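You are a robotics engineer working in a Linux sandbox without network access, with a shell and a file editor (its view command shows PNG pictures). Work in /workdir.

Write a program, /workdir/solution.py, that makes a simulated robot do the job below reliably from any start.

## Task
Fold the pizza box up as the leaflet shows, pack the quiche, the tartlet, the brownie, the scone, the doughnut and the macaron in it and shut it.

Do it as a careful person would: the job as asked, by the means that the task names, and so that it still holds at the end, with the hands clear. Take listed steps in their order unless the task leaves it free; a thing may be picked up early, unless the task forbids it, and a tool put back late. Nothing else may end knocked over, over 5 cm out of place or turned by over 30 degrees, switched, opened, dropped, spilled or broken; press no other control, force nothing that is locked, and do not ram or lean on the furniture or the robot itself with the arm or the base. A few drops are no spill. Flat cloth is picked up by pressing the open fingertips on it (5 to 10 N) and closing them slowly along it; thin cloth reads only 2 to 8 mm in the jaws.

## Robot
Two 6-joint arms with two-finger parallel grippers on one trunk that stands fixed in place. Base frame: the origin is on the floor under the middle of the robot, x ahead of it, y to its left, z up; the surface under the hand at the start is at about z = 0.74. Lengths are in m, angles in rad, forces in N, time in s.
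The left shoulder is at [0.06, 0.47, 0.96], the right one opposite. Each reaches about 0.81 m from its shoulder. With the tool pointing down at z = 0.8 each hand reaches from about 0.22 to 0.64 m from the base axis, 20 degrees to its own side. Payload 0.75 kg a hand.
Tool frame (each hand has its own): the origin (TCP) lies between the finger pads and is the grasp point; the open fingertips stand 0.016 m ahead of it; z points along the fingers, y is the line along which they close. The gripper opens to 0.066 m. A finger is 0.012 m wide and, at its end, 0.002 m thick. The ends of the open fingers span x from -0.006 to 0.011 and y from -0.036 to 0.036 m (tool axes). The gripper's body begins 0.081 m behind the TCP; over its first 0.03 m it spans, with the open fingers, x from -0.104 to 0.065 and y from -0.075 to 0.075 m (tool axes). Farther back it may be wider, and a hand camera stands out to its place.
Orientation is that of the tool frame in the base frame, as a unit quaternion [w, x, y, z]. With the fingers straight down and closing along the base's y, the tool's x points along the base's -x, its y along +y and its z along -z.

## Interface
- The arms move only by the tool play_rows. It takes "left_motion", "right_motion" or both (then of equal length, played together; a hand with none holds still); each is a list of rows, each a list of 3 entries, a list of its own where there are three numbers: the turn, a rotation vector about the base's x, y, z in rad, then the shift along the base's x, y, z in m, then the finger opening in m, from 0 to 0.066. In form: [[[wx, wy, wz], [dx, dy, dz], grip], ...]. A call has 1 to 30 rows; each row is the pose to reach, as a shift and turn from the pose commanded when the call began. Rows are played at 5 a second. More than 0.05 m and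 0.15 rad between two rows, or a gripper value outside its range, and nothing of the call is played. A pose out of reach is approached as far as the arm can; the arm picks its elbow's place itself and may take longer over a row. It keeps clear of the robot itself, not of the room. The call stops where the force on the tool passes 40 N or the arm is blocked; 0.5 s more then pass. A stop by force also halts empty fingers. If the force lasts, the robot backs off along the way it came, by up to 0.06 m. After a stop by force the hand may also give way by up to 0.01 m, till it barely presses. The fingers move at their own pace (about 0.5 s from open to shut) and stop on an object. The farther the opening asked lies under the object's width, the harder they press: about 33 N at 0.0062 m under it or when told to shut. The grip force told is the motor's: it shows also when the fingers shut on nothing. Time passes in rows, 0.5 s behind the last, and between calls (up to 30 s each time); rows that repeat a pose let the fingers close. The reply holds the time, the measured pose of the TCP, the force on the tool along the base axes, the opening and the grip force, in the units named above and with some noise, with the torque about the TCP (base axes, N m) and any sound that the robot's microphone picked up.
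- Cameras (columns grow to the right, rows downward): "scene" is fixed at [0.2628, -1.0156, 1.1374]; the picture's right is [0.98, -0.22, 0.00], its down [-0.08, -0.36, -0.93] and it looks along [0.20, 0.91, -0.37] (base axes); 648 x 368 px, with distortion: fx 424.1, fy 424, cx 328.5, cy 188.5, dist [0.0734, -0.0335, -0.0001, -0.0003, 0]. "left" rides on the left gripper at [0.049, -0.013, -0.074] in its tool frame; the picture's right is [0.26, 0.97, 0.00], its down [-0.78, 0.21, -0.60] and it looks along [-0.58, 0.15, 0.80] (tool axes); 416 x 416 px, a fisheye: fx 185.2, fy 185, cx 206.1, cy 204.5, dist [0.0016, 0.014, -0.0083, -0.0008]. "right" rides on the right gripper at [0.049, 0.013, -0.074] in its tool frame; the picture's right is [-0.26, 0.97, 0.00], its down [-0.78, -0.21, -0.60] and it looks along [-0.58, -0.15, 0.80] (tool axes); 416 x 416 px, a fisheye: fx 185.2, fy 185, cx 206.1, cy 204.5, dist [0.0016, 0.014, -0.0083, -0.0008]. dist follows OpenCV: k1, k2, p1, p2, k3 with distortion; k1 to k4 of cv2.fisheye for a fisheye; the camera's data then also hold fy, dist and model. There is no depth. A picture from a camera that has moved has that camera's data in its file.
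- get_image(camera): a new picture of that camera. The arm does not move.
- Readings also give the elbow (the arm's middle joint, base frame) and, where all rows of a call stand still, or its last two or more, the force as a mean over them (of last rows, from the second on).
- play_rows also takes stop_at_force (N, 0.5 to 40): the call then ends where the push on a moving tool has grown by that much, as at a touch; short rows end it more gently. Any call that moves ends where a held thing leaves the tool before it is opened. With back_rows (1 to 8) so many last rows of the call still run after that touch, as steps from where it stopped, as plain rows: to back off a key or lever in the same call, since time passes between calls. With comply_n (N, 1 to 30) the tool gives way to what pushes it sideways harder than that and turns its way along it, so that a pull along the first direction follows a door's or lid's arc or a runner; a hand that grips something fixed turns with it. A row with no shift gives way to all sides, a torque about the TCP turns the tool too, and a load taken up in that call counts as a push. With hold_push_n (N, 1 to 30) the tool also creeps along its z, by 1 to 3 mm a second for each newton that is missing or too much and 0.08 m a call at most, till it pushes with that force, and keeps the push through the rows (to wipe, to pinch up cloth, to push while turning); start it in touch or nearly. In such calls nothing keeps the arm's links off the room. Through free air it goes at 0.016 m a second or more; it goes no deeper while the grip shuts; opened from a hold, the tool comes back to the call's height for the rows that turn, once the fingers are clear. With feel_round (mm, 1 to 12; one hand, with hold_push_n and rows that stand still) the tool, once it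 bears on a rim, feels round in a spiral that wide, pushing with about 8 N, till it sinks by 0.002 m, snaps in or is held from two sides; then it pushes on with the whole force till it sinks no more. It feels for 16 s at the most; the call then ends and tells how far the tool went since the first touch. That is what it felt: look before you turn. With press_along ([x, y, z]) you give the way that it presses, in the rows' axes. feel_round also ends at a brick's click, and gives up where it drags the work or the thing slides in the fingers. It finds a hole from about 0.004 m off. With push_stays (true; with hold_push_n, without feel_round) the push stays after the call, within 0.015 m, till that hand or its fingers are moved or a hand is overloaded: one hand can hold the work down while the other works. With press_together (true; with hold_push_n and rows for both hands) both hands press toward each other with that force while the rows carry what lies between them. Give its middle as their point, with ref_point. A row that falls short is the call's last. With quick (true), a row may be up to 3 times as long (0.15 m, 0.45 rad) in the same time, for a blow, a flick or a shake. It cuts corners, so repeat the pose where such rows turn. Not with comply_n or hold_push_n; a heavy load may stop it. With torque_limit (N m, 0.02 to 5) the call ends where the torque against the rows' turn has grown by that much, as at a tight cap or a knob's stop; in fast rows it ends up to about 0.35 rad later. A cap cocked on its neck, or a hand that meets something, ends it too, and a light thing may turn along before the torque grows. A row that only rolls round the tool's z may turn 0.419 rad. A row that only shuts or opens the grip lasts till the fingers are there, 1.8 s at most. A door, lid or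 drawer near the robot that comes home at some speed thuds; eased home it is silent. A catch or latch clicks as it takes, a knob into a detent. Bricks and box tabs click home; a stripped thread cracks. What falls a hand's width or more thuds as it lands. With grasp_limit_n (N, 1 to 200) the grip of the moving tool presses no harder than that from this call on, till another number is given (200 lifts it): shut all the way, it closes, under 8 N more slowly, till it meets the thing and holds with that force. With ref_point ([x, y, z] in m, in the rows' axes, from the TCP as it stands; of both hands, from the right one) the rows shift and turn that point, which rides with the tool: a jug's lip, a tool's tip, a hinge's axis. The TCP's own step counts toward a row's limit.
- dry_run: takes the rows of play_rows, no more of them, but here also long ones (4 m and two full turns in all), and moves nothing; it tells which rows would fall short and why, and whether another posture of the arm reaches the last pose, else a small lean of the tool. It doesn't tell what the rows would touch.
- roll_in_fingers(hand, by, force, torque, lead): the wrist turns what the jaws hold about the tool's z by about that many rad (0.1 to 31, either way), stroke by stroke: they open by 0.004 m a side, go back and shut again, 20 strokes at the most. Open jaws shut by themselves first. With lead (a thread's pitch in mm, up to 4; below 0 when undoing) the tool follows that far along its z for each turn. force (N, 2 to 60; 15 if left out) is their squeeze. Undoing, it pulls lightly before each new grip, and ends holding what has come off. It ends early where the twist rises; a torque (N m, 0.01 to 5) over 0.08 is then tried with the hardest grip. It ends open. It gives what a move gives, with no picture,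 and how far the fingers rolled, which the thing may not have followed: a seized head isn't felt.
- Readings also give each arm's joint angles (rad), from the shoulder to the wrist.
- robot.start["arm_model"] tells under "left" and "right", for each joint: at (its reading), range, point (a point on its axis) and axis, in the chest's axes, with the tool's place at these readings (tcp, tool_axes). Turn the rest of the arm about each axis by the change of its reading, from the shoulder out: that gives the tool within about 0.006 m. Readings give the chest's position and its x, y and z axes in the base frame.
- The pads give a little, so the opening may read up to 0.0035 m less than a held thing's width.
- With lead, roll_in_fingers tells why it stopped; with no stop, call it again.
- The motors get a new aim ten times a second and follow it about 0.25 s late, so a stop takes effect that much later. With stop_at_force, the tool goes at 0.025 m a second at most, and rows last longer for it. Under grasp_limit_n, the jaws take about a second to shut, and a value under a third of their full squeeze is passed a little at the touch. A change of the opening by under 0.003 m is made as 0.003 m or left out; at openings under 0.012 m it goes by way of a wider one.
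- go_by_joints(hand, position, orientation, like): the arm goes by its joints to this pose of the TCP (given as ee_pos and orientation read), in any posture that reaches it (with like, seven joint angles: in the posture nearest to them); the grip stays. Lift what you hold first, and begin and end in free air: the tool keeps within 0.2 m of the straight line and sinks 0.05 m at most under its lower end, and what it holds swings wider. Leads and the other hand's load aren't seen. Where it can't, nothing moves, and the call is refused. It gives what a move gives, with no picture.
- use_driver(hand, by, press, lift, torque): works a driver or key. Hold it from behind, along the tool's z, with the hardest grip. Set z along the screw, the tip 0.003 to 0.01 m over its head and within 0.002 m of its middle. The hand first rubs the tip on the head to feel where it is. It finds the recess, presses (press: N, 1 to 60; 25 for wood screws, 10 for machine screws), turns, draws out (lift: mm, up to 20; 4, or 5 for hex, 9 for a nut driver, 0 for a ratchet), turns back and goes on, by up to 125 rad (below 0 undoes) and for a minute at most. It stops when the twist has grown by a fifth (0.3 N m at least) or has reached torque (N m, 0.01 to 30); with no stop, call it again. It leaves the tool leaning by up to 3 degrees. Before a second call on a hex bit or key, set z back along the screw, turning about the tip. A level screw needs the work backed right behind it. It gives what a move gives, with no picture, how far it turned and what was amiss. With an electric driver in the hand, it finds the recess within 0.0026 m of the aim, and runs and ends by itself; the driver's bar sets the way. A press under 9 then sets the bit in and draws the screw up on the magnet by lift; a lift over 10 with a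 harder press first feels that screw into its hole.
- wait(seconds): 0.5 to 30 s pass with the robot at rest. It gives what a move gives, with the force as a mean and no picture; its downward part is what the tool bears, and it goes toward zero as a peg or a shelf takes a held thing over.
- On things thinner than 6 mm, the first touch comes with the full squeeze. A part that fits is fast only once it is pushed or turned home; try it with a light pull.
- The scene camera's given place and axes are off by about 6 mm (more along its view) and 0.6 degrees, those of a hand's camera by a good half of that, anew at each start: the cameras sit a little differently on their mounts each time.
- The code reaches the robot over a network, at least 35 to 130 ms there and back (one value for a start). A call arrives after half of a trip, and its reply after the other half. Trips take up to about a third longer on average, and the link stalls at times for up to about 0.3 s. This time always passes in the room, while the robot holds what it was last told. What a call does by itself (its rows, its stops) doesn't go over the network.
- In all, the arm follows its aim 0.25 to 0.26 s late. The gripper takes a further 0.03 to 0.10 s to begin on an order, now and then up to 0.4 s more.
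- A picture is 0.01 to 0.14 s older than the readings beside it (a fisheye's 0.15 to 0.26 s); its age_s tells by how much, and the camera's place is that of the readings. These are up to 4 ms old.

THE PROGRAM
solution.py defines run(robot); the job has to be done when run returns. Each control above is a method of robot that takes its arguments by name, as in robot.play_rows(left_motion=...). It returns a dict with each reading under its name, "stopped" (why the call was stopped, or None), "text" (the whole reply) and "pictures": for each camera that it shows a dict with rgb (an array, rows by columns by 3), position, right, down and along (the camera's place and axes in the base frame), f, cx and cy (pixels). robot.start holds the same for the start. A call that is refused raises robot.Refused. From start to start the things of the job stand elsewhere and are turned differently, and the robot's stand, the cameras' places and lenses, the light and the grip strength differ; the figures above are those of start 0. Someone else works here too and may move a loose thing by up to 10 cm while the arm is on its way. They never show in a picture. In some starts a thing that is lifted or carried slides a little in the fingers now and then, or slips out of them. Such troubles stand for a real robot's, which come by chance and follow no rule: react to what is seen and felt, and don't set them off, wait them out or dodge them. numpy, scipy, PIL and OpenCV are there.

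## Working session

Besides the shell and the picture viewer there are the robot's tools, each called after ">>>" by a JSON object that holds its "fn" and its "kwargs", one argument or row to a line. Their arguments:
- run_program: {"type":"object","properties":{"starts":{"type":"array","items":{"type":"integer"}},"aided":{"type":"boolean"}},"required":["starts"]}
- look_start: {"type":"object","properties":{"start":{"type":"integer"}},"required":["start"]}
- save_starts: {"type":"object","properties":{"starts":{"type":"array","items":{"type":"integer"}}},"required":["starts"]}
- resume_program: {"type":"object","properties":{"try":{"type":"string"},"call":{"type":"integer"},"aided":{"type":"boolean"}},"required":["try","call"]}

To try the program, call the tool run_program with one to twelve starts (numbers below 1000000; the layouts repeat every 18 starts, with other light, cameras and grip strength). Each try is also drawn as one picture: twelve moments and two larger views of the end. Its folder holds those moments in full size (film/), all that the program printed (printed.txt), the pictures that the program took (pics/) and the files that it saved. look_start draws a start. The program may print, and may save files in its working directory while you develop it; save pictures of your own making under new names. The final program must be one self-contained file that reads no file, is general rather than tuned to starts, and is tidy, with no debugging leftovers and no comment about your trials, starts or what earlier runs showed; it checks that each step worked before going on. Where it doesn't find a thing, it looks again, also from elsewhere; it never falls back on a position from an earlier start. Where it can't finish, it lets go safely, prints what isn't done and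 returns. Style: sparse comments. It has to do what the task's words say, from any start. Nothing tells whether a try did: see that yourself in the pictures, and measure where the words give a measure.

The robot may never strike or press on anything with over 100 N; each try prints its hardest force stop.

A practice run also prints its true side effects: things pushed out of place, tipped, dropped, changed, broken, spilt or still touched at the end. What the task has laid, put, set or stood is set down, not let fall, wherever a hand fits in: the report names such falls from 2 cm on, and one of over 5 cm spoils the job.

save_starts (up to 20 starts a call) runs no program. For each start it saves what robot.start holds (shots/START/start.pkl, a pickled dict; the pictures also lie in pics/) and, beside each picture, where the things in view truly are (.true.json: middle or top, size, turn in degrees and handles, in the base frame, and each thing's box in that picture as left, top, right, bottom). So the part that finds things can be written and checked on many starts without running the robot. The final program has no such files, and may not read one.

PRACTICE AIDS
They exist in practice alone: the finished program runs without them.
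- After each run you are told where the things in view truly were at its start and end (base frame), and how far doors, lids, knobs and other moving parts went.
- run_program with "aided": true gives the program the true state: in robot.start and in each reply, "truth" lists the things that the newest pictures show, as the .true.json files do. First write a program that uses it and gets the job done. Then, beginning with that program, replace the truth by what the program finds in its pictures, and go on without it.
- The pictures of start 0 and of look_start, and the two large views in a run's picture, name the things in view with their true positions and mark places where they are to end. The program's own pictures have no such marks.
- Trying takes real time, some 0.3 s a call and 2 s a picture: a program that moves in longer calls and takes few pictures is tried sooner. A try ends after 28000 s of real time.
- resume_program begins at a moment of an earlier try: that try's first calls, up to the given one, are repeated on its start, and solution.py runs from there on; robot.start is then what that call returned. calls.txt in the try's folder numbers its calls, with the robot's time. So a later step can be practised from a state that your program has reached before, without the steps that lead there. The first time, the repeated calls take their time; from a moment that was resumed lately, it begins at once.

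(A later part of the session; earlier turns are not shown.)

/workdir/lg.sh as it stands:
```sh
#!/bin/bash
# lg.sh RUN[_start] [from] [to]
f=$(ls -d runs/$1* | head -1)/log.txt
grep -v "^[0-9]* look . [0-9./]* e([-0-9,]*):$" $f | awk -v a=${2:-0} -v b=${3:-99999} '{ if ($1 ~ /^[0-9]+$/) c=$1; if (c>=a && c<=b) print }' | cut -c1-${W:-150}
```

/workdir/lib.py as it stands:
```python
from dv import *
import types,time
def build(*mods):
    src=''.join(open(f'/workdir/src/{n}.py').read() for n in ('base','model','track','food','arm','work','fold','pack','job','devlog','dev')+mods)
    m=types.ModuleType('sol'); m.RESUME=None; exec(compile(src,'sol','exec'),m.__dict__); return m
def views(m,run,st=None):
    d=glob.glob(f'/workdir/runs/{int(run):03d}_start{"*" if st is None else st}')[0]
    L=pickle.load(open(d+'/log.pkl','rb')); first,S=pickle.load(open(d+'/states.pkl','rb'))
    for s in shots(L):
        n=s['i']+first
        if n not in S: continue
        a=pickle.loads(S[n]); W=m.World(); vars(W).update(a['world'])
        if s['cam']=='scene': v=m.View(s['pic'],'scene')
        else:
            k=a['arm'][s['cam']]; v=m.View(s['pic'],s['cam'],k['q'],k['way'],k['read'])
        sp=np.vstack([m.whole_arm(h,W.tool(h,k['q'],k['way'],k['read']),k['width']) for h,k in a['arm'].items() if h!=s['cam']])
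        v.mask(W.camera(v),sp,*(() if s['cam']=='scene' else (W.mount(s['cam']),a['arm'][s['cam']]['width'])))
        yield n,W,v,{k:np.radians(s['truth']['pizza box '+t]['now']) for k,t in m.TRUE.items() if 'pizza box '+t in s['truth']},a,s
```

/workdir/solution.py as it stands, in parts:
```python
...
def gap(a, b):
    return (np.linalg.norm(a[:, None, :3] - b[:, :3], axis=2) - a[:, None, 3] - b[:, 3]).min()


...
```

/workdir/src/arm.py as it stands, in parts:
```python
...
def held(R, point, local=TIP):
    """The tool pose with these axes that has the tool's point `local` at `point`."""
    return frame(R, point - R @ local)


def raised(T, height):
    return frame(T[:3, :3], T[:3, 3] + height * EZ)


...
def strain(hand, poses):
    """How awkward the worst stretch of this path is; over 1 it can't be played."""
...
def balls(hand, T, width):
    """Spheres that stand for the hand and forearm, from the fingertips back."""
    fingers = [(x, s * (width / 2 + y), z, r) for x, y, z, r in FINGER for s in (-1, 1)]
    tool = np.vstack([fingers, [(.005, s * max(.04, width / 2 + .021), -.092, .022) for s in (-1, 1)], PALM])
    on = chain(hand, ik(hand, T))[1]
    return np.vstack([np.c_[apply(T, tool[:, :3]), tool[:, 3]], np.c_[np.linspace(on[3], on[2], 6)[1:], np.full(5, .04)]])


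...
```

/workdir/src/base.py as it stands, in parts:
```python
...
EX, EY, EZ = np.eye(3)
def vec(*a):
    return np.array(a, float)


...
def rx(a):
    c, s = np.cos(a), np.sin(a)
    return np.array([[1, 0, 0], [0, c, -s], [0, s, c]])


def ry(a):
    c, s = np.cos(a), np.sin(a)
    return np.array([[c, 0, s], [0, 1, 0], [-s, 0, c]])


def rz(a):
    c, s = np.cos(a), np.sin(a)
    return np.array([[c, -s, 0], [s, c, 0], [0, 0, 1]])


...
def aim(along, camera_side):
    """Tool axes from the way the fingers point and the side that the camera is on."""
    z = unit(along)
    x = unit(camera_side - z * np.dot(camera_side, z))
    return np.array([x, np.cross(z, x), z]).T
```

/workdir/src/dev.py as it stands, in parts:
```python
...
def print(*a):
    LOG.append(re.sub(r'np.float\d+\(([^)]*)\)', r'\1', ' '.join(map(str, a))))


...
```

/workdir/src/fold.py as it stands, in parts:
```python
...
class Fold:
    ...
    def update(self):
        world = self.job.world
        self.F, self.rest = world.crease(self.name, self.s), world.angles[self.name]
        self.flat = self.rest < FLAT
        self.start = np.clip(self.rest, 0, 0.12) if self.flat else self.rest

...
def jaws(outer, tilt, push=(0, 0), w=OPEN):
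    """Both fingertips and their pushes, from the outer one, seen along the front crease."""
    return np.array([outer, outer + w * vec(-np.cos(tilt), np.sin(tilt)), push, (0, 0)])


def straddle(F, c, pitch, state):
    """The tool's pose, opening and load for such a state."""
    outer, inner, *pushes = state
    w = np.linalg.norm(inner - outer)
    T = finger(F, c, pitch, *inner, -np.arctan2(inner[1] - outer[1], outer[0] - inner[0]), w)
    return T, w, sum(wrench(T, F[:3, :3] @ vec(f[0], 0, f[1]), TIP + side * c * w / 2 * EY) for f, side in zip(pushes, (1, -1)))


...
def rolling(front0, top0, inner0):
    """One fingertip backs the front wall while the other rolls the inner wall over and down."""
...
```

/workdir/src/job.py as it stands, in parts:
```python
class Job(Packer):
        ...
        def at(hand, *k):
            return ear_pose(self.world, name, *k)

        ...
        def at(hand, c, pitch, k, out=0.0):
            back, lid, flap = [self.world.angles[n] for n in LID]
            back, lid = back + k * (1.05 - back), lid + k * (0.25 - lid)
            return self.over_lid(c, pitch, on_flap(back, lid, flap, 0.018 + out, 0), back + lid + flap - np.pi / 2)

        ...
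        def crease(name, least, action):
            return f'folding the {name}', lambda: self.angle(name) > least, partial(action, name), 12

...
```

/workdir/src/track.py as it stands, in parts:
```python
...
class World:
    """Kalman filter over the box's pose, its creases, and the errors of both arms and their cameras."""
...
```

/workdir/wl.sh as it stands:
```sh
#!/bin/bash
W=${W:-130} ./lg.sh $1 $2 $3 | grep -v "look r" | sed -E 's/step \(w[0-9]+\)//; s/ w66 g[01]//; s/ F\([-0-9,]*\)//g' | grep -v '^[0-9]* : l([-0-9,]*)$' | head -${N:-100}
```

>>> {"fn": "resume_program", "kwargs": {
  "try": "077_start2",
  "call": 374,
  "aided": true
}}

```text
start 2: the program ran to its end; ended at 843 s after 122 calls; force stops 0; side effects: none; picture: runs/090_start2/film.png
truly, at the start (base frame, m): pizza box middle [0.435, -0.269, 0.741], turned 176.0 degrees; quiche middle [0.49, 0.216, 0.759], turned -126.0 degrees; pizza box inside top [0.434, -0.27, 0.743], turned 176.0 degrees; tartlet middle [0.442, 0.15, 0.759], turned -126.0 degrees; brownie middle [0.557, 0.168, 0.76], turned -126.0 degrees; scone middle [0.509, 0.101, 0.763], turned -126.0 degrees; doughnut middle [0.623, 0.119, 0.761], turned -126.0 degrees; macaron middle [0.575, 0.053, 0.761], turned -126.0 degrees; pizza box right front ear middle [0.322, -0.133, 0.741], turned to -0.0 degrees (shut 90.0, open 0.0); pizza box front wall middle [0.443, -0.142, 0.741], turned to -0.0 degrees (shut 90.0, open 0.0); pizza box wall top middle [0.445, -0.114, 0.741], turned to -0.0 degrees (shut 90.0, open 0.0); pastry board middle [0.533, 0.134, 0.745], turned -126.0 degrees; pizza box inner wall middle [0.447, -0.086, 0.741], turned to 0.0 degrees (shut 90.0, open 0.0); pizza box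 right side middle [0.313, -0.26, 0.741], turned to 0.0 degrees (shut 90.0, open 0.0); pizza box left front ear middle [0.564, -0.15, 0.741], turned to -0.0 degrees (shut 90.0, open 0.0); pizza box right back ear middle [0.305, -0.386, 0.741], turned to 0.0 degrees (shut 90.0, open 0.0)
truly, at the end (base frame, m): pizza box middle [0.379, -0.134, 0.741], turned 180.0 degrees; quiche middle [0.49, 0.216, 0.759], turned -126.0 degrees; pizza box inside top [0.379, -0.136, 0.743], turned 180.0 degrees; tartlet middle [0.442, 0.15, 0.759], turned -126.0 degrees; brownie middle [0.557, 0.168, 0.76], turned -126.0 degrees; scone middle [0.509, 0.101, 0.763], turned -126.0 degrees; doughnut middle [0.623, 0.119, 0.761], turned -126.0 degrees; macaron middle [0.575, 0.053, 0.761], turned -126.0 degrees; pizza box right back ear middle [0.309, -0.232, 0.767], turned to 89.8 degrees (shut 90.0, open 0.0); pizza box wall top middle [0.38, -0.036, 0.792], turned to 83.0 degrees (shut 90.0, open 0.0); pizza box left back ear middle [0.447, -0.233, 0.767], turned to 89.2 degrees (shut 90.0, open 0.0); pizza box back wall middle [0.378, -0.261, 0.741], turned to 0.0 degrees (shut 90.0, open 0.0); pizza box front wall middle [0.38, -0.032, 0.767], turned to 89.5 degrees (shut 90.0, open 0.0); pizza box inner wall middle [0.38, -0.04, 0.768], turned to 96.1 degrees (shut 90.0, open 0.0); pizza box right side middle [0.282, -0.133, 0.767], turned to 88.8 degrees (shut 90.0, open 0.0); pizza box left side middle [0.476, -0.135, 0.767], turned to 88.8 degrees (shut 90.0, open 0.0)
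truly, parts that move: pizza box right front ear turns from 90 (shut) to 0 (open) degrees: -0 at the start, -0 to 110.8 on the way, 89.6 at the end; pizza box front wall turns from 90 (shut) to 0 (open) degrees: -0 at the start, -0 to 91.3 on the way, 89.5 at the end; pizza box wall top turns from 90 (shut) to 0 (open) degrees: -0 at the start, -0.2 to 89.2 on the way, 83 at the end; pizza box inner wall turns from 90 (shut) to 0 (open) degrees: 0 at the start, 0 to 110.3 on the way, 96.1 at the end; pizza box right side turns from 90 (shut) to 0 (open) degrees: 0 at the start, 0 to 90.2 on the way, 88.8 at the end; pizza box left front ear turns from 90 (shut) to 0 (open) degrees: -0 at the start, -0 to 99.9 on the way, 89.6 at the end; pizza box right back ear turns from 90 (shut) to 0 (open) degrees: 0 at the start, 0 to 89.9 on the way, 89.8 at the end; pizza box back wall turns from 90 (shut) to 0 (open) degrees: -0.1 at the start, -0.2 to 0.1 on the way, 0 at the end
496 calls, cpu 24
  wall (146, 55.0, 48.0, 4.0) (140, 53.0, 32.0, 27.0)
  stop left in row 3 (left hand): the held thing left the tool; 
  wall (129, 89.0, 85.0, 105.0) (98, 53.0, 75.0, 37.0)
True
```

```bash
cd /workdir; ./wl.sh 090 | cut -c1-200
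```

```text
  wall (230, 0.0, -1.0, 0.0) (171, 32.0, 23.0, 2.0)
380 look l 0.95/231 e(6,-0,-1): s-=76 fe+=90 fe-=89 be-=90 box(385,-225,742,0,t0)
380 == locking the front wall:
  chose right side- 0 -1 0.0 cost 0.00 strain 0.00
389 put at [ 0.36  -0.168 -0.15 ]: box(358,-167,742,-9,t0) r(-1,2,1) w40 g0
  chose left 1 -0.0 cost 0.00 strain 0.00
  chose right side- -0.06 1 0.0 cost 0.49 strain 0.09
401 look l 0.90/190 e(6,-1,-0): s-=89 box(361,-168,741,-9,t0)
403 tipped: s-=84 box(357,-167,753,-9,t6) l(1,1,-0) r(0,-1,0) w2 g23
406 down: s-=90 front=5 top=2 inner=2 box(357,-168,741,-9,t0) l(-0,3,-2) r(-1,-2,-0) w2 g22
408 : front=7 top=4 inner=4 l(2,6,-3)
409 : front=12 top=8 inner=7 l(3,5,-3)
410 : front=24 top=10 inner=9 l(3,3,-1)
411 : front=40 l(4,1,1)
412 : front=57 top=8 inner=7 l(1,1,1)
413 : front=68 l(1,0,1)
414 : fe-=92 front=91 top=11 inner=9 l(-6,-4,-1)
415 : fe+=94 fe-=106 top=18 inner=12 l(-3,-1,-0)
416 : fe+=97 fe-=109 top=35 l(-4,-2,0)
417 : fe-=111 top=39 inner=24 l(-4,-1,1) w65 g0
418 : fe+=100 top=56 l(-3,-1,0) w65 g0
419 : fe-=109 top=60 inner=34 l(-2,-2,4) w65 g0
  wall (146, 55.0, 48.0, 4.0) (140, 53.0, 32.0, 27.0)
429 look l 0.69/211 e(6,-1,-1) [front~55 lead -1] [top~48 lead -1 !] [inner~4 lead -1 !]: fe-=89 front=52 top=37 inner=18
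429 == locking the front wall:
  chose right side- 0 -1 0.0 cost 0.00 strain 0.00
438 put at [ 0.38 -0.14  0.  ]: box(374,-139,741,0,t0) r(-1,0,0) w40 g0
  chose left 1 -0.0 cost 0.50 strain 0.50
  chose right side- -0.06 1 0.0 cost 0.28 strain 0.00
450 look l 0.90/211 e(5,-0,-1) [top~47 !] [inner~5 !]: s-=88 box(378,-139,741,0,t0)
452 : l(1,2,-2) w46 g0
453 : front=60 l(2,2,-0) w46 g0
454 : front=68 top=40 l(2,1,-0) w46 g0
455 : front=76 top=43 l(2,0,-1) w46 g0
456 : front=82 top=47 inner=21 l(2,1,-0) w43 g0
457 : fe+=93 front=85 inner=24 l(2,-0,1) w43 g1
458 : fe+=96 top=52 inner=27 l(4,-1,3) w41 g2
459 : fe+=98 top=56 inner=30 l(3,-2,4) w39 g2
460 : top=65 inner=33 l(3,-1,4) w39 g2
461 : fe+=94 front=83 top=79 l(3,-0,2) w35 g2
462 : top=81 inner=37 l(2,-1,4) w33 g3
463 : fe+=89 front=85 inner=49 l(2,-2,3) w29 g4
  stop left in row 3 (left hand): the held thing left the tool; 
466 : front=88 top=87 inner=62 l(-7,-2,-2) w24 g2
468 closed: front=90 top=70 inner=110 l(-15,-4,-3) w10 g15
470 light: l(0,0,0) w9 g12
  chose right 0.08 0.7 0.3 cost 2.13 strain 0.44
481 on wall: top=72 inner=108 r(1,-6,-1) w0 g18
483 drag 14: top=84 inner=96 l(0,0,1) w9 g13 r(0,-11,-13) w0 g18 <heard: click, click>
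485 home: l(-3,5,-8) w30 g0 r(-6,-15,-25) w0 g18
  wall (129, 89.0, 85.0, 105.0) (98, 53.0, 75.0, 37.0)
496 look l 0.66/283 e(7,-2,-1) [inner~105 !]: box(379,-134,741,0,t0)
True
```

>>> {"fn": "resume_program", "kwargs": {
  "try": "077_start0",
  "call": 247,
  "aided": true
}}

```text
start 0: the program ran to its end; ended at 712 s after 204 calls; force stops 1, the hardest at 40 N; side effects: none; picture: runs/091_start0/film.png
truly, at the start (base frame, m): pizza box middle [0.435, -0.171, 0.741], turned 179.0 degrees; quiche middle [0.557, 0.168, 0.759], turned -24.0 degrees; pizza box inside top [0.435, -0.173, 0.743], turned 179.0 degrees; tartlet middle [0.632, 0.135, 0.759], turned -24.0 degrees; brownie middle [0.59, 0.243, 0.76], turned -24.0 degrees; scone middle [0.665, 0.21, 0.763], turned -24.0 degrees; doughnut middle [0.622, 0.318, 0.761], turned -24.0 degrees; macaron middle [0.697, 0.286, 0.761], turned -24.0 degrees; pizza box right front ear middle [0.316, -0.042, 0.741], turned to -0.0 degrees (shut 90.0, open 0.0); pizza box right side middle [0.313, -0.169, 0.741], turned to 0.0 degrees (shut 90.0, open 0.0); pizza box front wall middle [0.437, -0.045, 0.741], turned to -0.0 degrees (shut 90.0, open 0.0); pizza box wall top middle [0.438, -0.016, 0.741], turned to -0.0 degrees (shut 90.0, open 0.0); pizza box inner wall middle [0.438, 0.012, 0.741], turned to 0.0 degrees (shut 90.0, open 0.0); pastry board middle [0.627, 0.227, 0.745], turned -24.0 degrees; pizza box right back ear middle [0.311, -0.295, 0.741], turned to 0.0 degrees (shut 90.0, open 0.0); pizza box left front ear middle [0.559, -0.046, 0.741], turned to -0.0 degrees (shut 90.0, open 0.0)
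truly, at the end (base frame, m): pizza box middle [0.357, -0.132, 0.742], turned 160.0 degrees; quiche middle [0.557, 0.168, 0.759], turned -24.0 degrees; pizza box inside top [0.356, -0.134, 0.743], turned 160.0 degrees; tartlet middle [0.632, 0.135, 0.759], turned -24.0 degrees; brownie middle [0.59, 0.243, 0.76], turned -24.0 degrees; scone middle [0.665, 0.21, 0.763], turned -24.0 degrees; doughnut middle [0.622, 0.318, 0.761], turned -24.0 degrees; macaron middle [0.697, 0.286, 0.761], turned -24.0 degrees; pizza box inner wall middle [0.394, -0.028, 0.797], turned to 77.0 degrees (shut 90.0, open 0.0); pizza box wall top middle [0.402, -0.007, 0.785], turned to 29.4 degrees (shut 90.0, open 0.0); pizza box left back ear middle [0.392, -0.251, 0.771], turned to 86.9 degrees (shut 90.0, open 0.0); pizza box front wall middle [0.397, -0.022, 0.761], turned to 52.2 degrees (shut 90.0, open 0.0); pizza box right front ear middle [0.323, -0.014, 0.771], turned to 87.3 degrees (shut 90.0, open 0.0); pizza box back wall middle [0.314, -0.251, 0.742], turned to -0.0 degrees (shut 90.0, open 0.0); pizza box right back ear middle [0.254, -0.201, 0.771], turned to 88.4 degrees (shut 90.0, open 0.0); pizza box left front ear middle [0.458, -0.063, 0.771], turned to 87.7 degrees (shut 90.0, open 0.0)
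truly, parts that move: pizza box right front ear turns from 90 (shut) to 0 (open) degrees: -0 at the start, -3 to 172 on the way, 87.3 at the end; pizza box right side turns from 90 (shut) to 0 (open) degrees: 0 at the start, 0 to 136 on the way, 80.1 at the end; pizza box front wall turns from 90 (shut) to 0 (open) degrees: -0 at the start, -0.1 to 90.7 on the way, 52.2 at the end; pizza box wall top turns from 90 (shut) to 0 (open) degrees: -0 at the start, -0.2 to 61.1 on the way, 29.4 at the end; pizza box inner wall turns from 90 (shut) to 0 (open) degrees: 0 at the start, 0 to 132.1 on the way, 77 at the end; pizza box right back ear turns from 90 (shut) to 0 (open) degrees: 0 at the start, -3 to 172 on the way, 88.4 at the end; pizza box left front ear turns from 90 (shut) to 0 (open) degrees: -0 at the start, -0.4 to 172 on the way, 87.7 at the end; pizza box back wall turns from 90 (shut) to 0 (open) degrees: -0 at the start, -1.2 to 1.8 on the way, -0 at the end
451 calls, cpu 43
  wall (61, 66.0, 20.0, 1.0) (56, 68.0, 4.0, 0.0)
locking the front wall: the front wall is not made out
  wall (129, 50.0, 72.0, 32.0) (120, 48.0, 61.0, 58.0)
False
```

>>> {"fn": "resume_program", "kwargs": {
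  "try": "077_start14",
  "call": 244,
  "aided": true
}}

```text
start 14: the program ran to its end; ended at 673 s after 182 calls; force stops 0; side effects: none; picture: runs/092_start14/film.png
truly, at the start (base frame, m): pizza box middle [0.448, -0.256, 0.741], turned 166.0 degrees; quiche middle [0.541, 0.11, 0.759], turned 98.0 degrees; pizza box inside top [0.448, -0.258, 0.743], turned 166.0 degrees; tartlet middle [0.529, 0.192, 0.759], turned 98.0 degrees; brownie middle [0.459, 0.099, 0.76], turned 98.0 degrees; scone middle [0.448, 0.18, 0.763], turned 98.0 degrees; doughnut middle [0.378, 0.087, 0.761], turned 98.0 degrees; macaron middle [0.367, 0.168, 0.761], turned 98.0 degrees; pizza box right front ear middle [0.36, -0.103, 0.741], turned to -0.0 degrees (shut 90.0, open 0.0); pastry board middle [0.454, 0.139, 0.745], turned 98.0 degrees; pizza box right side middle [0.33, -0.227, 0.741], turned to 0.0 degrees (shut 90.0, open 0.0); pizza box front wall middle [0.478, -0.133, 0.741], turned to -0.0 degrees (shut 90.0, open 0.0); pizza box wall top middle [0.485, -0.106, 0.741], turned to -0.0 degrees (shut 90.0, open 0.0); pizza box inner wall middle [0.492, -0.078, 0.741], turned to 0.0 degrees (shut 90.0, open 0.0); pizza box right back ear middle [0.3, -0.35, 0.741], turned to 0.0 degrees (shut 90.0, open 0.0); pizza box left front ear middle [0.596, -0.161, 0.741], turned to -0.0 degrees (shut 90.0, open 0.0)
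truly, at the end (base frame, m): pizza box middle [0.358, -0.197, 0.741], turned 171.0 degrees; quiche middle [0.541, 0.11, 0.759], turned 98.0 degrees; pizza box inside top [0.358, -0.199, 0.743], turned 171.0 degrees; tartlet middle [0.529, 0.192, 0.759], turned 98.0 degrees; brownie middle [0.459, 0.099, 0.76], turned 98.0 degrees; scone middle [0.448, 0.18, 0.763], turned 98.0 degrees; doughnut middle [0.378, 0.087, 0.761], turned 98.0 degrees; macaron middle [0.367, 0.168, 0.761], turned 98.0 degrees; pizza box left back ear middle [0.411, -0.306, 0.767], turned to 87.8 degrees (shut 90.0, open 0.0); pizza box wall top middle [0.373, -0.1, 0.792], turned to 88.7 degrees (shut 90.0, open 0.0); pizza box right back ear middle [0.275, -0.286, 0.767], turned to 86.7 degrees (shut 90.0, open 0.0); pizza box back wall middle [0.339, -0.323, 0.742], turned to 0.1 degrees (shut 90.0, open 0.0); pizza box front wall middle [0.373, -0.097, 0.767], turned to 89.4 degrees (shut 90.0, open 0.0); pizza box inner wall middle [0.372, -0.104, 0.767], turned to 90.4 degrees (shut 90.0, open 0.0); pizza box left side middle [0.454, -0.212, 0.767], turned to 89.1 degrees (shut 90.0, open 0.0); pizza box right side middle [0.262, -0.183, 0.767], turned to 89.2 degrees (shut 90.0, open 0.0)
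truly, parts that move: pizza box right front ear turns from 90 (shut) to 0 (open) degrees: -0 at the start, -1.1 to 171.6 on the way, 89.6 at the end; pizza box right side turns from 90 (shut) to 0 (open) degrees: 0 at the start, 0 to 134.7 on the way, 89.2 at the end; pizza box front wall turns from 90 (shut) to 0 (open) degrees: -0 at the start, -0 to 91.5 on the way, 89.4 at the end; pizza box wall top turns from 90 (shut) to 0 (open) degrees: -0 at the start, -0.3 to 91.1 on the way, 88.7 at the end; pizza box inner wall turns from 90 (shut) to 0 (open) degrees: 0 at the start, 0 to 117.2 on the way, 90.4 at the end; pizza box right back ear turns from 90 (shut) to 0 (open) degrees: 0 at the start, -1.1 to 169.6 on the way, 86.7 at the end; pizza box left front ear turns from 90 (shut) to 0 (open) degrees: -0 at the start, -4.1 to 172 on the way, 89.6 at the end; pizza box back wall turns from 90 (shut) to 0 (open) degrees: -0 at the start, -2.4 to 0.4 on the way, 0.1 at the end
426 calls, cpu 41
  stop left in row 3 (left hand): the held thing left the tool; 
  wall (99, 58.0, -10.0, -1.0) (98, 90.0, 85.0, 105.0)
  wall (123, 91.0, 81.0, 100.0) (89, 5.0, -9.0, -1.0)
False
```

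```bash
cd /workdir; ./wl.sh 091 | cut -c1-200; ./wl.sh 092 | cut -c1-200
```

```text
  wall (219, -3.0, 6.0, -1.0) (151, -3.0, 62.0, 34.0)
253 look l 0.94/238 e(-3,-4,-1) [top~6 !]: s-=80 fe+=90 fe-=88 be-=89 box(394,-213,742,1,t0)
253 == locking the front wall:
  chose right side- 0 -1 0.0 cost 0.00 strain 0.00
262 put at [ 0.36  -0.165 -0.15 ]: box(364,-162,742,-8,t0) r(-1,0,-0) w40 g0
  chose left 1 -0.0 cost 0.00 strain 0.00
  chose right side- -0.06 1 0.15 cost 0.52 strain 0.02
274 look l 0.94/178 e(-3,-4,-0): s-=90 box(364,-167,742,-9,t0)
276 tipped: s-=84 box(369,-164,756,-9,t6) l(1,-1,-0) r(1,-1,-0) w2 g29
279 down: s-=92 front=6 top=4 inner=3 box(366,-168,747,-10,t5) l(-2,2,-3) r(0,-3,-3) w2 g30
280 : box(366,-171,749,-11,t6) l(-0,1,-2)
281 : front=10 top=6 inner=5 l(-0,2,-3)
282 : front=16 top=9 inner=8 l(-2,1,-3)
283 : front=29 l(-3,-0,-2)
284 : front=43 l(-2,-0,-2)
285 : front=60 l(-1,-2,0)
286 : front=70 top=7 inner=6 l(1,-0,2)
287 : fe-=90 front=90 top=10 inner=7 l(-1,-1,-0)
288 : fe+=93 top=20 inner=12 l(1,-0,1)
289 : fe+=95 top=35 l(1,-0,2)
290 : fe+=97 top=44 inner=17 l(2,1,4)
291 : top=40 inner=46 l(3,1,2)
292 : top=38 inner=61 l(4,2,5)
  wall (144, 50.0, 34.0, 28.0) (142, 53.0, 53.0, 5.0)
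302 look l 0.70/226 e(-3,-4,-1) [front~50 lead -1] [top~34 lead -1 !] [inner~28 lead -1 !]: fe-=88 front=52 top=26 inner=34 box(36
302 == locking the front wall:
  chose right side- 0 -1 0.0 cost 0.00 strain 0.00
311 put at [ 0.38 -0.14  0.  ]: box(384,-135,742,1,t0) r(1,1,-0) w40 g0
  chose left 1 0.1 cost 0.55 strain 0.45
  chose right side- -0.04 1 0.0 cost 0.20 strain 0.00
323 look l 0.84/187 e(-0,-2,-1) [top~33 !] [inner~26 !]: s-=90 box(381,-140,741,1,t0)
325 : l(0,-0,0) w45 g0
326 : front=60 l(1,-0,-0) w45 g0
327 : front=68 l(1,1,0) w45 g0
328 : front=77 top=29 inner=37 l(1,0,-0) w45 g0
329 : front=83 top=33 inner=41 l(1,1,-1) w42 g0
330 : top=37 inner=47 l(3,1,-1) w42 g1
331 : top=40 inner=51 l(2,0,1) w40 g1
332 : fe+=94 front=86 inner=56 l(2,-1,3) w40 g2
333 : fe+=96 front=88 inner=58 l(2,-4,7) w38 g2
334 : fe+=91 front=86 top=50 inner=66 l(1,-2,3) w35 g2
335 : fe+=89 top=53 inner=80 l(1,-0,0) w32 g2
336 : front=88 inner=90 l(-3,-2,-1) w28 g2
337 : inner=95 l(-3,-2,1) w25 g2
339 closed: fe-=90 front=90 top=58 inner=121 box(377,-135,743,2,t1) l(-10,-2,-2) w9 g17
341 light: box(378,-141,742,1,t0) l(-1,-1,-0) w9 g16
  chose right 0.08 0.7 0.3 cost 2.73 strain 0.41
  touch -5
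352 on wall: box(371,-144,743,-2,t1) r(-4,2,-1) w0 g26
354 drag 14: l(-0,-1,5) w9 g17 r(-5,2,-4) w0 g26
356 drag 20: l(-0,-1,5) w9 g17 r(-5,2,-4) w0 g26
358 drag 26: l(-0,-1,4) w9 g18 r(-5,2,-4) w0 g26
  stop left in row 2 (left hand): the force on the tool passed i
locking the front wall: stopped in row 2 (left hand): the force on the tool passed its limit at 40 N (the readings are from after 
368 look l 0.25/178 0.64/215 0.72/213 e(10,27,-2) [front~89 !] [top~65 !] [inner~106 !]: s+=80 s-=80 fe-=88 front=52 top=34 inner=
  wall (127, 53.0, 55.0, 53.0) (94, 52.0, 42.0, 3.0)
374 look l 0.72/240 e(-5,-1,-2) [top~55 !] [inner~53 !]:
374 == locking the front wall:
  chose right side- 0 -1 0.0 cost 0.00 strain 0.00
383 put at [ 0.38 -0.14  0.  ]: box(384,-136,742,0,t0) r(1,-0,-0) w40 g0
  chose left 1 -0.0 cost 0.51 strain 0.51
  chose right side- -0.06 1 0.0 cost 0.28 strain 0.00
395 look l 0.89/170 e(-10,1,-1) [top~55 !] [inner~49 !]: s-=92 box(376,-135,746,2,t4)
397 : l(1,-0,1) w38 g0
398 : front=56 l(1,1,-0) w38 g0
399 : front=69 l(1,-2,2) w38 g1
400 : fe+=99 fe-=89 front=78 l(3,-2,4) w35 g1
401 : fe+=110 front=86 l(4,-4,6) w35 g1
402 : l(4,-4,7) w36 g2
403 : fe+=113 front=88 l(5,-7,11) w34 g3
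404 : fe+=104 front=85 top=38 inner=84 l(4,-3,9) w30 g2
405 : front=87 top=29 inner=94 l(4,-6,12) w26 g10
407 closed: fe+=96 top=11 inner=122 l(1,-11,21) w20 g33
408 rock -0.06: fe+=90 front=91 top=32 inner=132 l(1,-5,21) w9 g33
410 light: top=34 inner=130 l(-1,-0,0) w9 g14
  chose right 0.08 0.7 0.3 cost 2.23 strain 0.34
419 on wall: top=37 box(370,-137,742,1,t1) r(-1,-0,-0) w0 g26
421 drag 14: top=53 inner=123 l(0,-0,2) w9 g11 r(-3,1,-4) w0 g26
423 drag 20: top=55 l(-0,-0,-1) w9 g12 r(-3,1,-4) w0 g26
425 drag 26: top=58 inner=120 l(-1,1,-6) w9 g11 r(-3,2,-4) w0 g25
427 home: s+=88 s-=88 top=53 inner=117 l(-4,5,-13) w30 g1 r(-3,1,-4) w0 g25
  wall (61, 66.0, 20.0, 1.0) (56, 68.0, 4.0, 0.0)
438 look l 0.32/283 e(9,-0,7) [fe-~81 !] [front~66 !] [top~20 !] [inner~1 !]: s+=80 fe-=87 front=52 top=29 inner=77 box(357,-132,7
locking the front wall: the front wall is not made out
444 look l 0.57/288 0.56/290 0.68/212 e(-18,-30,1) [s-~87 !] [fe-~80 !] [front~66 !] [top~21 !] [inner~1 !]: s-=80 fe+=88
  wall (129, 50.0, 72.0, 32.0) (120, 48.0, 61.0, 58.0)
451 look l 0.59/213 e(-9,-7,-2) [fe-~80 !] [top~72 !] [inner~32 !]:
False
  wall (201, -2.0, 2.0, 0.0) (135, -1.0, 62.0, 33.0)
250 look l 0.92/233 e(3,-1,-0): s-=80 fe+=89 fe-=87 be-=87 box(394,-215,742,0,t0)
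250 == locking the front wall:
  chose right side- 0 -1 0.0 cost 0.00 strain 0.00
259 put at [ 0.36  -0.198 -0.15 ]: box(361,-198,742,-9,t0) r(0,-1,-1) w40 g0
  chose left -1 -0.2 cost 0.26 strain 0.06
  chose right side- -0.06 1 0.0 cost 0.45 strain 0.00
271 look l 0.91/150 e(5,-1,-1) [be-~81 !]: s-=90 box(359,-201,741,-9,t0)
275 tipped: s-=84 box(363,-197,756,-9,t6) l(1,-0,0) r(0,-0,1) w2 g33
278 down: s-=90 front=6 top=3 inner=3 box(361,-199,742,-9,t0) l(4,5,0) r(0,0,-1) w2 g33
279 : l(4,4,1) w66 g2
280 : front=9 top=6 inner=6 l(4,7,-3)
281 : front=16 top=10 inner=8 l(6,6,-0)
282 : front=28 l(5,3,1)
283 : front=46 l(4,3,2) w66 g2
284 : front=63 top=7 inner=6 l(2,-0,3) w66 g2
285 : front=73 l(2,1,1)
286 : fe+=94 fe-=101 front=91 top=16 inner=11 l(-2,0,-5)
287 : fe+=96 fe-=110 top=27 l(-1,1,-2)
288 : top=43 l(-1,2,-2)
289 : fe+=99 fe-=116 top=55 inner=17 box(361,-202,741,-10,t0) l(-2,3,-2)
290 : s+=83 fe-=112 inner=34 l(1,-0,1)
291 : fe-=109 top=51 inner=45 l(2,-1,5) w65 g0
  wall (142, 54.0, 44.0, 3.0) (136, 52.0, 34.0, 22.0)
301 look l 0.69/232 e(-0,-0,-0) [be-~81 !] [front~54 lead -1] [top~44 lead -1 !] [inner~3 lead -1 !]: fe-=87 front=52 top=32 inner
301 == locking the front wall:
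  chose right side- 0 -1 0.0 cost 0.00 strain 0.00
locking the front wall: the box is not seen
  wall (165, 51.0, 30.0, 30.0) (159, 53.0, 48.0, 4.0)
315 look l 0.81/251 e(4,-2,-0) [be-~82 !] [inner~30 !]:
315 == locking the front wall:
  chose right side- 0 -1 0.0 cost 0.00 strain 0.00
324 put at [ 0.38 -0.14  0.  ]: box(378,-139,742,-1,t0) r(0,-0,1) w40 g0
  chose left 1 -0.0 cost 0.54 strain 0.54
  chose right side- -0.06 1 0.0 cost 0.28 strain 0.00
336 look l 0.84/172 e(0,-1,-1) [inner~34 !]: s-=89 box(381,-139,741,-1,t0)
339 : l(1,1,-2) w44 g0
340 : front=63 l(2,1,-0) w44 g0
341 : front=72 top=35 l(2,0,-0) w44 g0
342 : front=80 l(2,2,1) w44 g0
343 : fe+=94 fe-=90 front=89 top=40 inner=28 l(2,1,-0) w44 g0
344 : top=46 inner=34 l(4,1,1) w41 g1
345 : fe+=97 top=51 inner=39 l(4,1,2) w41 g2
346 : fe-=96 top=58 inner=43 l(4,1,4) w38 g1
347 : fe+=94 fe-=90 top=70 inner=45 l(-1,-3,1) w36 g2
348 : fe+=90 top=81 inner=48 l(-2,-1,1) w31 g1
  stop left in row 3 (left hand): the held thing left the tool; 
351 : front=88 top=88 l(-2,-2,1) w29 g2
  stop left in row 3 (left hand): the held thing left the tool; 
354 : inner=62 l(-5,-2,-1) w24 g2
356 closed: front=90 top=70 inner=110 l(-12,-4,-2) w9 g16
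358 light: top=62 inner=117 l(0,-0,0) w9 g15
  chose right 0.08 0.7 0.3 cost 2.22 strain 0.39
368 on wall: top=65 inner=115 r(0,-1,2) w0 g26
370 drag 14: top=83 inner=98 l(0,-1,4) w9 g13 r(1,-1,-0) w0 g26 <heard: click, click>
372 home: top=89 inner=91 l(-2,3,-4) w30 g0 r(0,-5,-3) w0 g26
  wall (99, 58.0, -10.0, -1.0) (98, 90.0, 85.0, 105.0)
383 look l 0.61/264 e(3,-1,-1) [front~58 !] [top~-10 !] [inner~-1 !]:
383 == locking the front wall:
  chose right side- 0 -1 0.0 cost 0.00 strain 0.00
392 put at [ 0.36  -0.198 -0.15 ]: box(358,-197,742,-8,t0) r(-0,0,0) w40 g0
  chose left 1 -0.2 cost 0.23 strain 0.03
  chose right side- -0.06 1 0.0 cost 0.38 strain 0.00
404 look l 0.57/225 0.57/225 0.51/205 e(8,6,-1) [fe+~81 !] [be-~81 !] [front~58 !] [top~-10 !] [inner~-1 !]: box(357,-200,742,-9,t
406 tipped: back=-2 box(362,-194,767,-9,t1) l(-0,-0,1) r(1,0,1) w2 g30
409 down: back=0 box(358,-197,741,-9,t0) l(-0,0,0) r(-0,-1,-2) w2 g31
  wall (123, 91.0, 81.0, 100.0) (89, 5.0, -9.0, -1.0)
426 look l 0.77/280 e(2,-1,0) [be-~81 !] [front~91 lead -1] [top~81 lead -1 !] [inner~100 lead -1 !]:
False
```

```bash
cd /workdir && cat > t40.py <<'E'
from lib import *
m=build(); globals().update({k:v for k,v in vars(m).items() if not k.startswith("__") and k!="print"})
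np.set_printoptions(precision=2,suppress=True,linewidth=170)
for box in ((0.38,-0.14,0),(0.37,-0.14,-0.15),(0.37,-0.14,0.15)):
 for s,lp in ((-0.06,0),(-0.07,0),(-0.06,-0.2),(-0.07,-0.2)):
  W=World(); W.x[W.at['box']]=box; F=W.crease('front',s)
  L=straddle(F,1,lp,jaws(vec(0.0015,0.022),0,w=0.009))[0]; others=balls('left',L,0.009)
  ls=strain('left',[straddle(F,1,lp,st)[0] for st in rolling(0.9,0.8,0.1)[::2]])
  out=[]
  for u,lean,pitch,spin,c in product((0.06,0.08),(0.3,0.45,0.6),(0,0.15,0.3,0.45),(-0.8,-0.4,0,0.4,0.8),(1,-1)):
    R=rx(lean)@ry(pitch)@rz(spin)@aim(-EZ,c*EY)
    e=R[:,0]*np.sign(R[1,0]); slope=np.arctan2(e[2],e[1]); span=12*e[1]
    if abs(slope)>0.36 or span<7.5: continue
    T=W.box@held(R,vec(u,0.0945,0.055))
    st=strain('right',[T,raised(T,0.035)])
    if st<1: out.append((round(1e3*gap(balls('right',T,0),others)),round(st,2),u,lean,pitch,spin,c,round(slope,2),round(span)))
  out.sort(reverse=True)
  print(box,s,lp,'left strain %.2f'%ls,*[tuple(map(float,o)) for o in out[:2]])
E
python3 t40.py
```

```text
(0.38, -0.14, 0) -0.06 0 left strain 0.48 (35.0, 0.94, 0.08, 0.6, 0.45, -0.8, 1.0, 0.18, 9.0) (22.0, 0.53, 0.08, 0.6, 0.3, -0.8, -1.0, 0.3, 8.0)
(0.38, -0.14, 0) -0.07 0 left strain 0.43 (44.0, 0.94, 0.08, 0.6, 0.45, -0.8, 1.0, 0.18, 9.0) (30.0, 0.53, 0.08, 0.6, 0.3, -0.8, -1.0, 0.3, 8.0)
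(0.38, -0.14, 0) -0.06 -0.2 left strain 1.58 (56.0, 0.94, 0.08, 0.6, 0.45, -0.8, 1.0, 0.18, 9.0) (41.0, 0.43, 0.08, 0.6, 0.3, -0.8, 1.0, 0.3, 8.0)
(0.38, -0.14, 0) -0.07 -0.2 left strain 1.75 (65.0, 0.94, 0.08, 0.6, 0.45, -0.8, 1.0, 0.18, 9.0) (50.0, 0.43, 0.08, 0.6, 0.3, -0.8, 1.0, 0.3, 8.0)
(0.37, -0.14, -0.15) -0.06 0 left strain 0.44 (35.0, 0.62, 0.08, 0.6, 0.45, -0.8, -1.0, 0.18, 9.0) (35.0, 0.53, 0.08, 0.6, 0.45, -0.8, 1.0, 0.18, 9.0)
(0.37, -0.14, -0.15) -0.07 0 left strain 0.34 (44.0, 0.53, 0.08, 0.6, 0.45, -0.8, 1.0, 0.18, 9.0) (43.0, 0.62, 0.08, 0.6, 0.45, -0.8, -1.0, 0.18, 9.0)
(0.37, -0.14, -0.15) -0.06 -0.2 left strain 0.81 (56.0, 0.53, 0.08, 0.6, 0.45, -0.8, 1.0, 0.18, 9.0) (55.0, 0.62, 0.08, 0.6, 0.45, -0.8, -1.0, 0.18, 9.0)
(0.37, -0.14, -0.15) -0.07 -0.2 left strain 0.89 (65.0, 0.53, 0.08, 0.6, 0.45, -0.8, 1.0, 0.18, 9.0) (64.0, 0.62, 0.08, 0.6, 0.45, -0.8, -1.0, 0.18, 9.0)
(0.37, -0.14, 0.15) -0.06 0 left strain 0.99 (22.0, 0.62, 0.08, 0.6, 0.3, -0.8, -1.0, 0.3, 8.0) (22.0, 0.51, 0.08, 0.6, 0.3, -0.8, 1.0, 0.3, 8.0)
(0.37, -0.14, 0.15) -0.07 0 left strain 1.09 (30.0, 0.62, 0.08, 0.6, 0.3, -0.8, -1.0, 0.3, 8.0) (30.0, 0.51, 0.08, 0.6, 0.3, -0.8, 1.0, 0.3, 8.0)
(0.37, -0.14, 0.15) -0.06 -0.2 left strain 3.64 (41.0, 0.51, 0.08, 0.6, 0.3, -0.8, 1.0, 0.3, 8.0) (40.0, 0.62, 0.08, 0.6, 0.3, -0.8, -1.0, 0.3, 8.0)
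(0.37, -0.14, 0.15) -0.07 -0.2 left strain 5.52 (50.0, 0.51, 0.08, 0.6, 0.3, -0.8, 1.0, 0.3, 8.0) (49.0, 0.62, 0.08, 0.6, 0.3, -0.8, -1.0, 0.3, 8.0)
```

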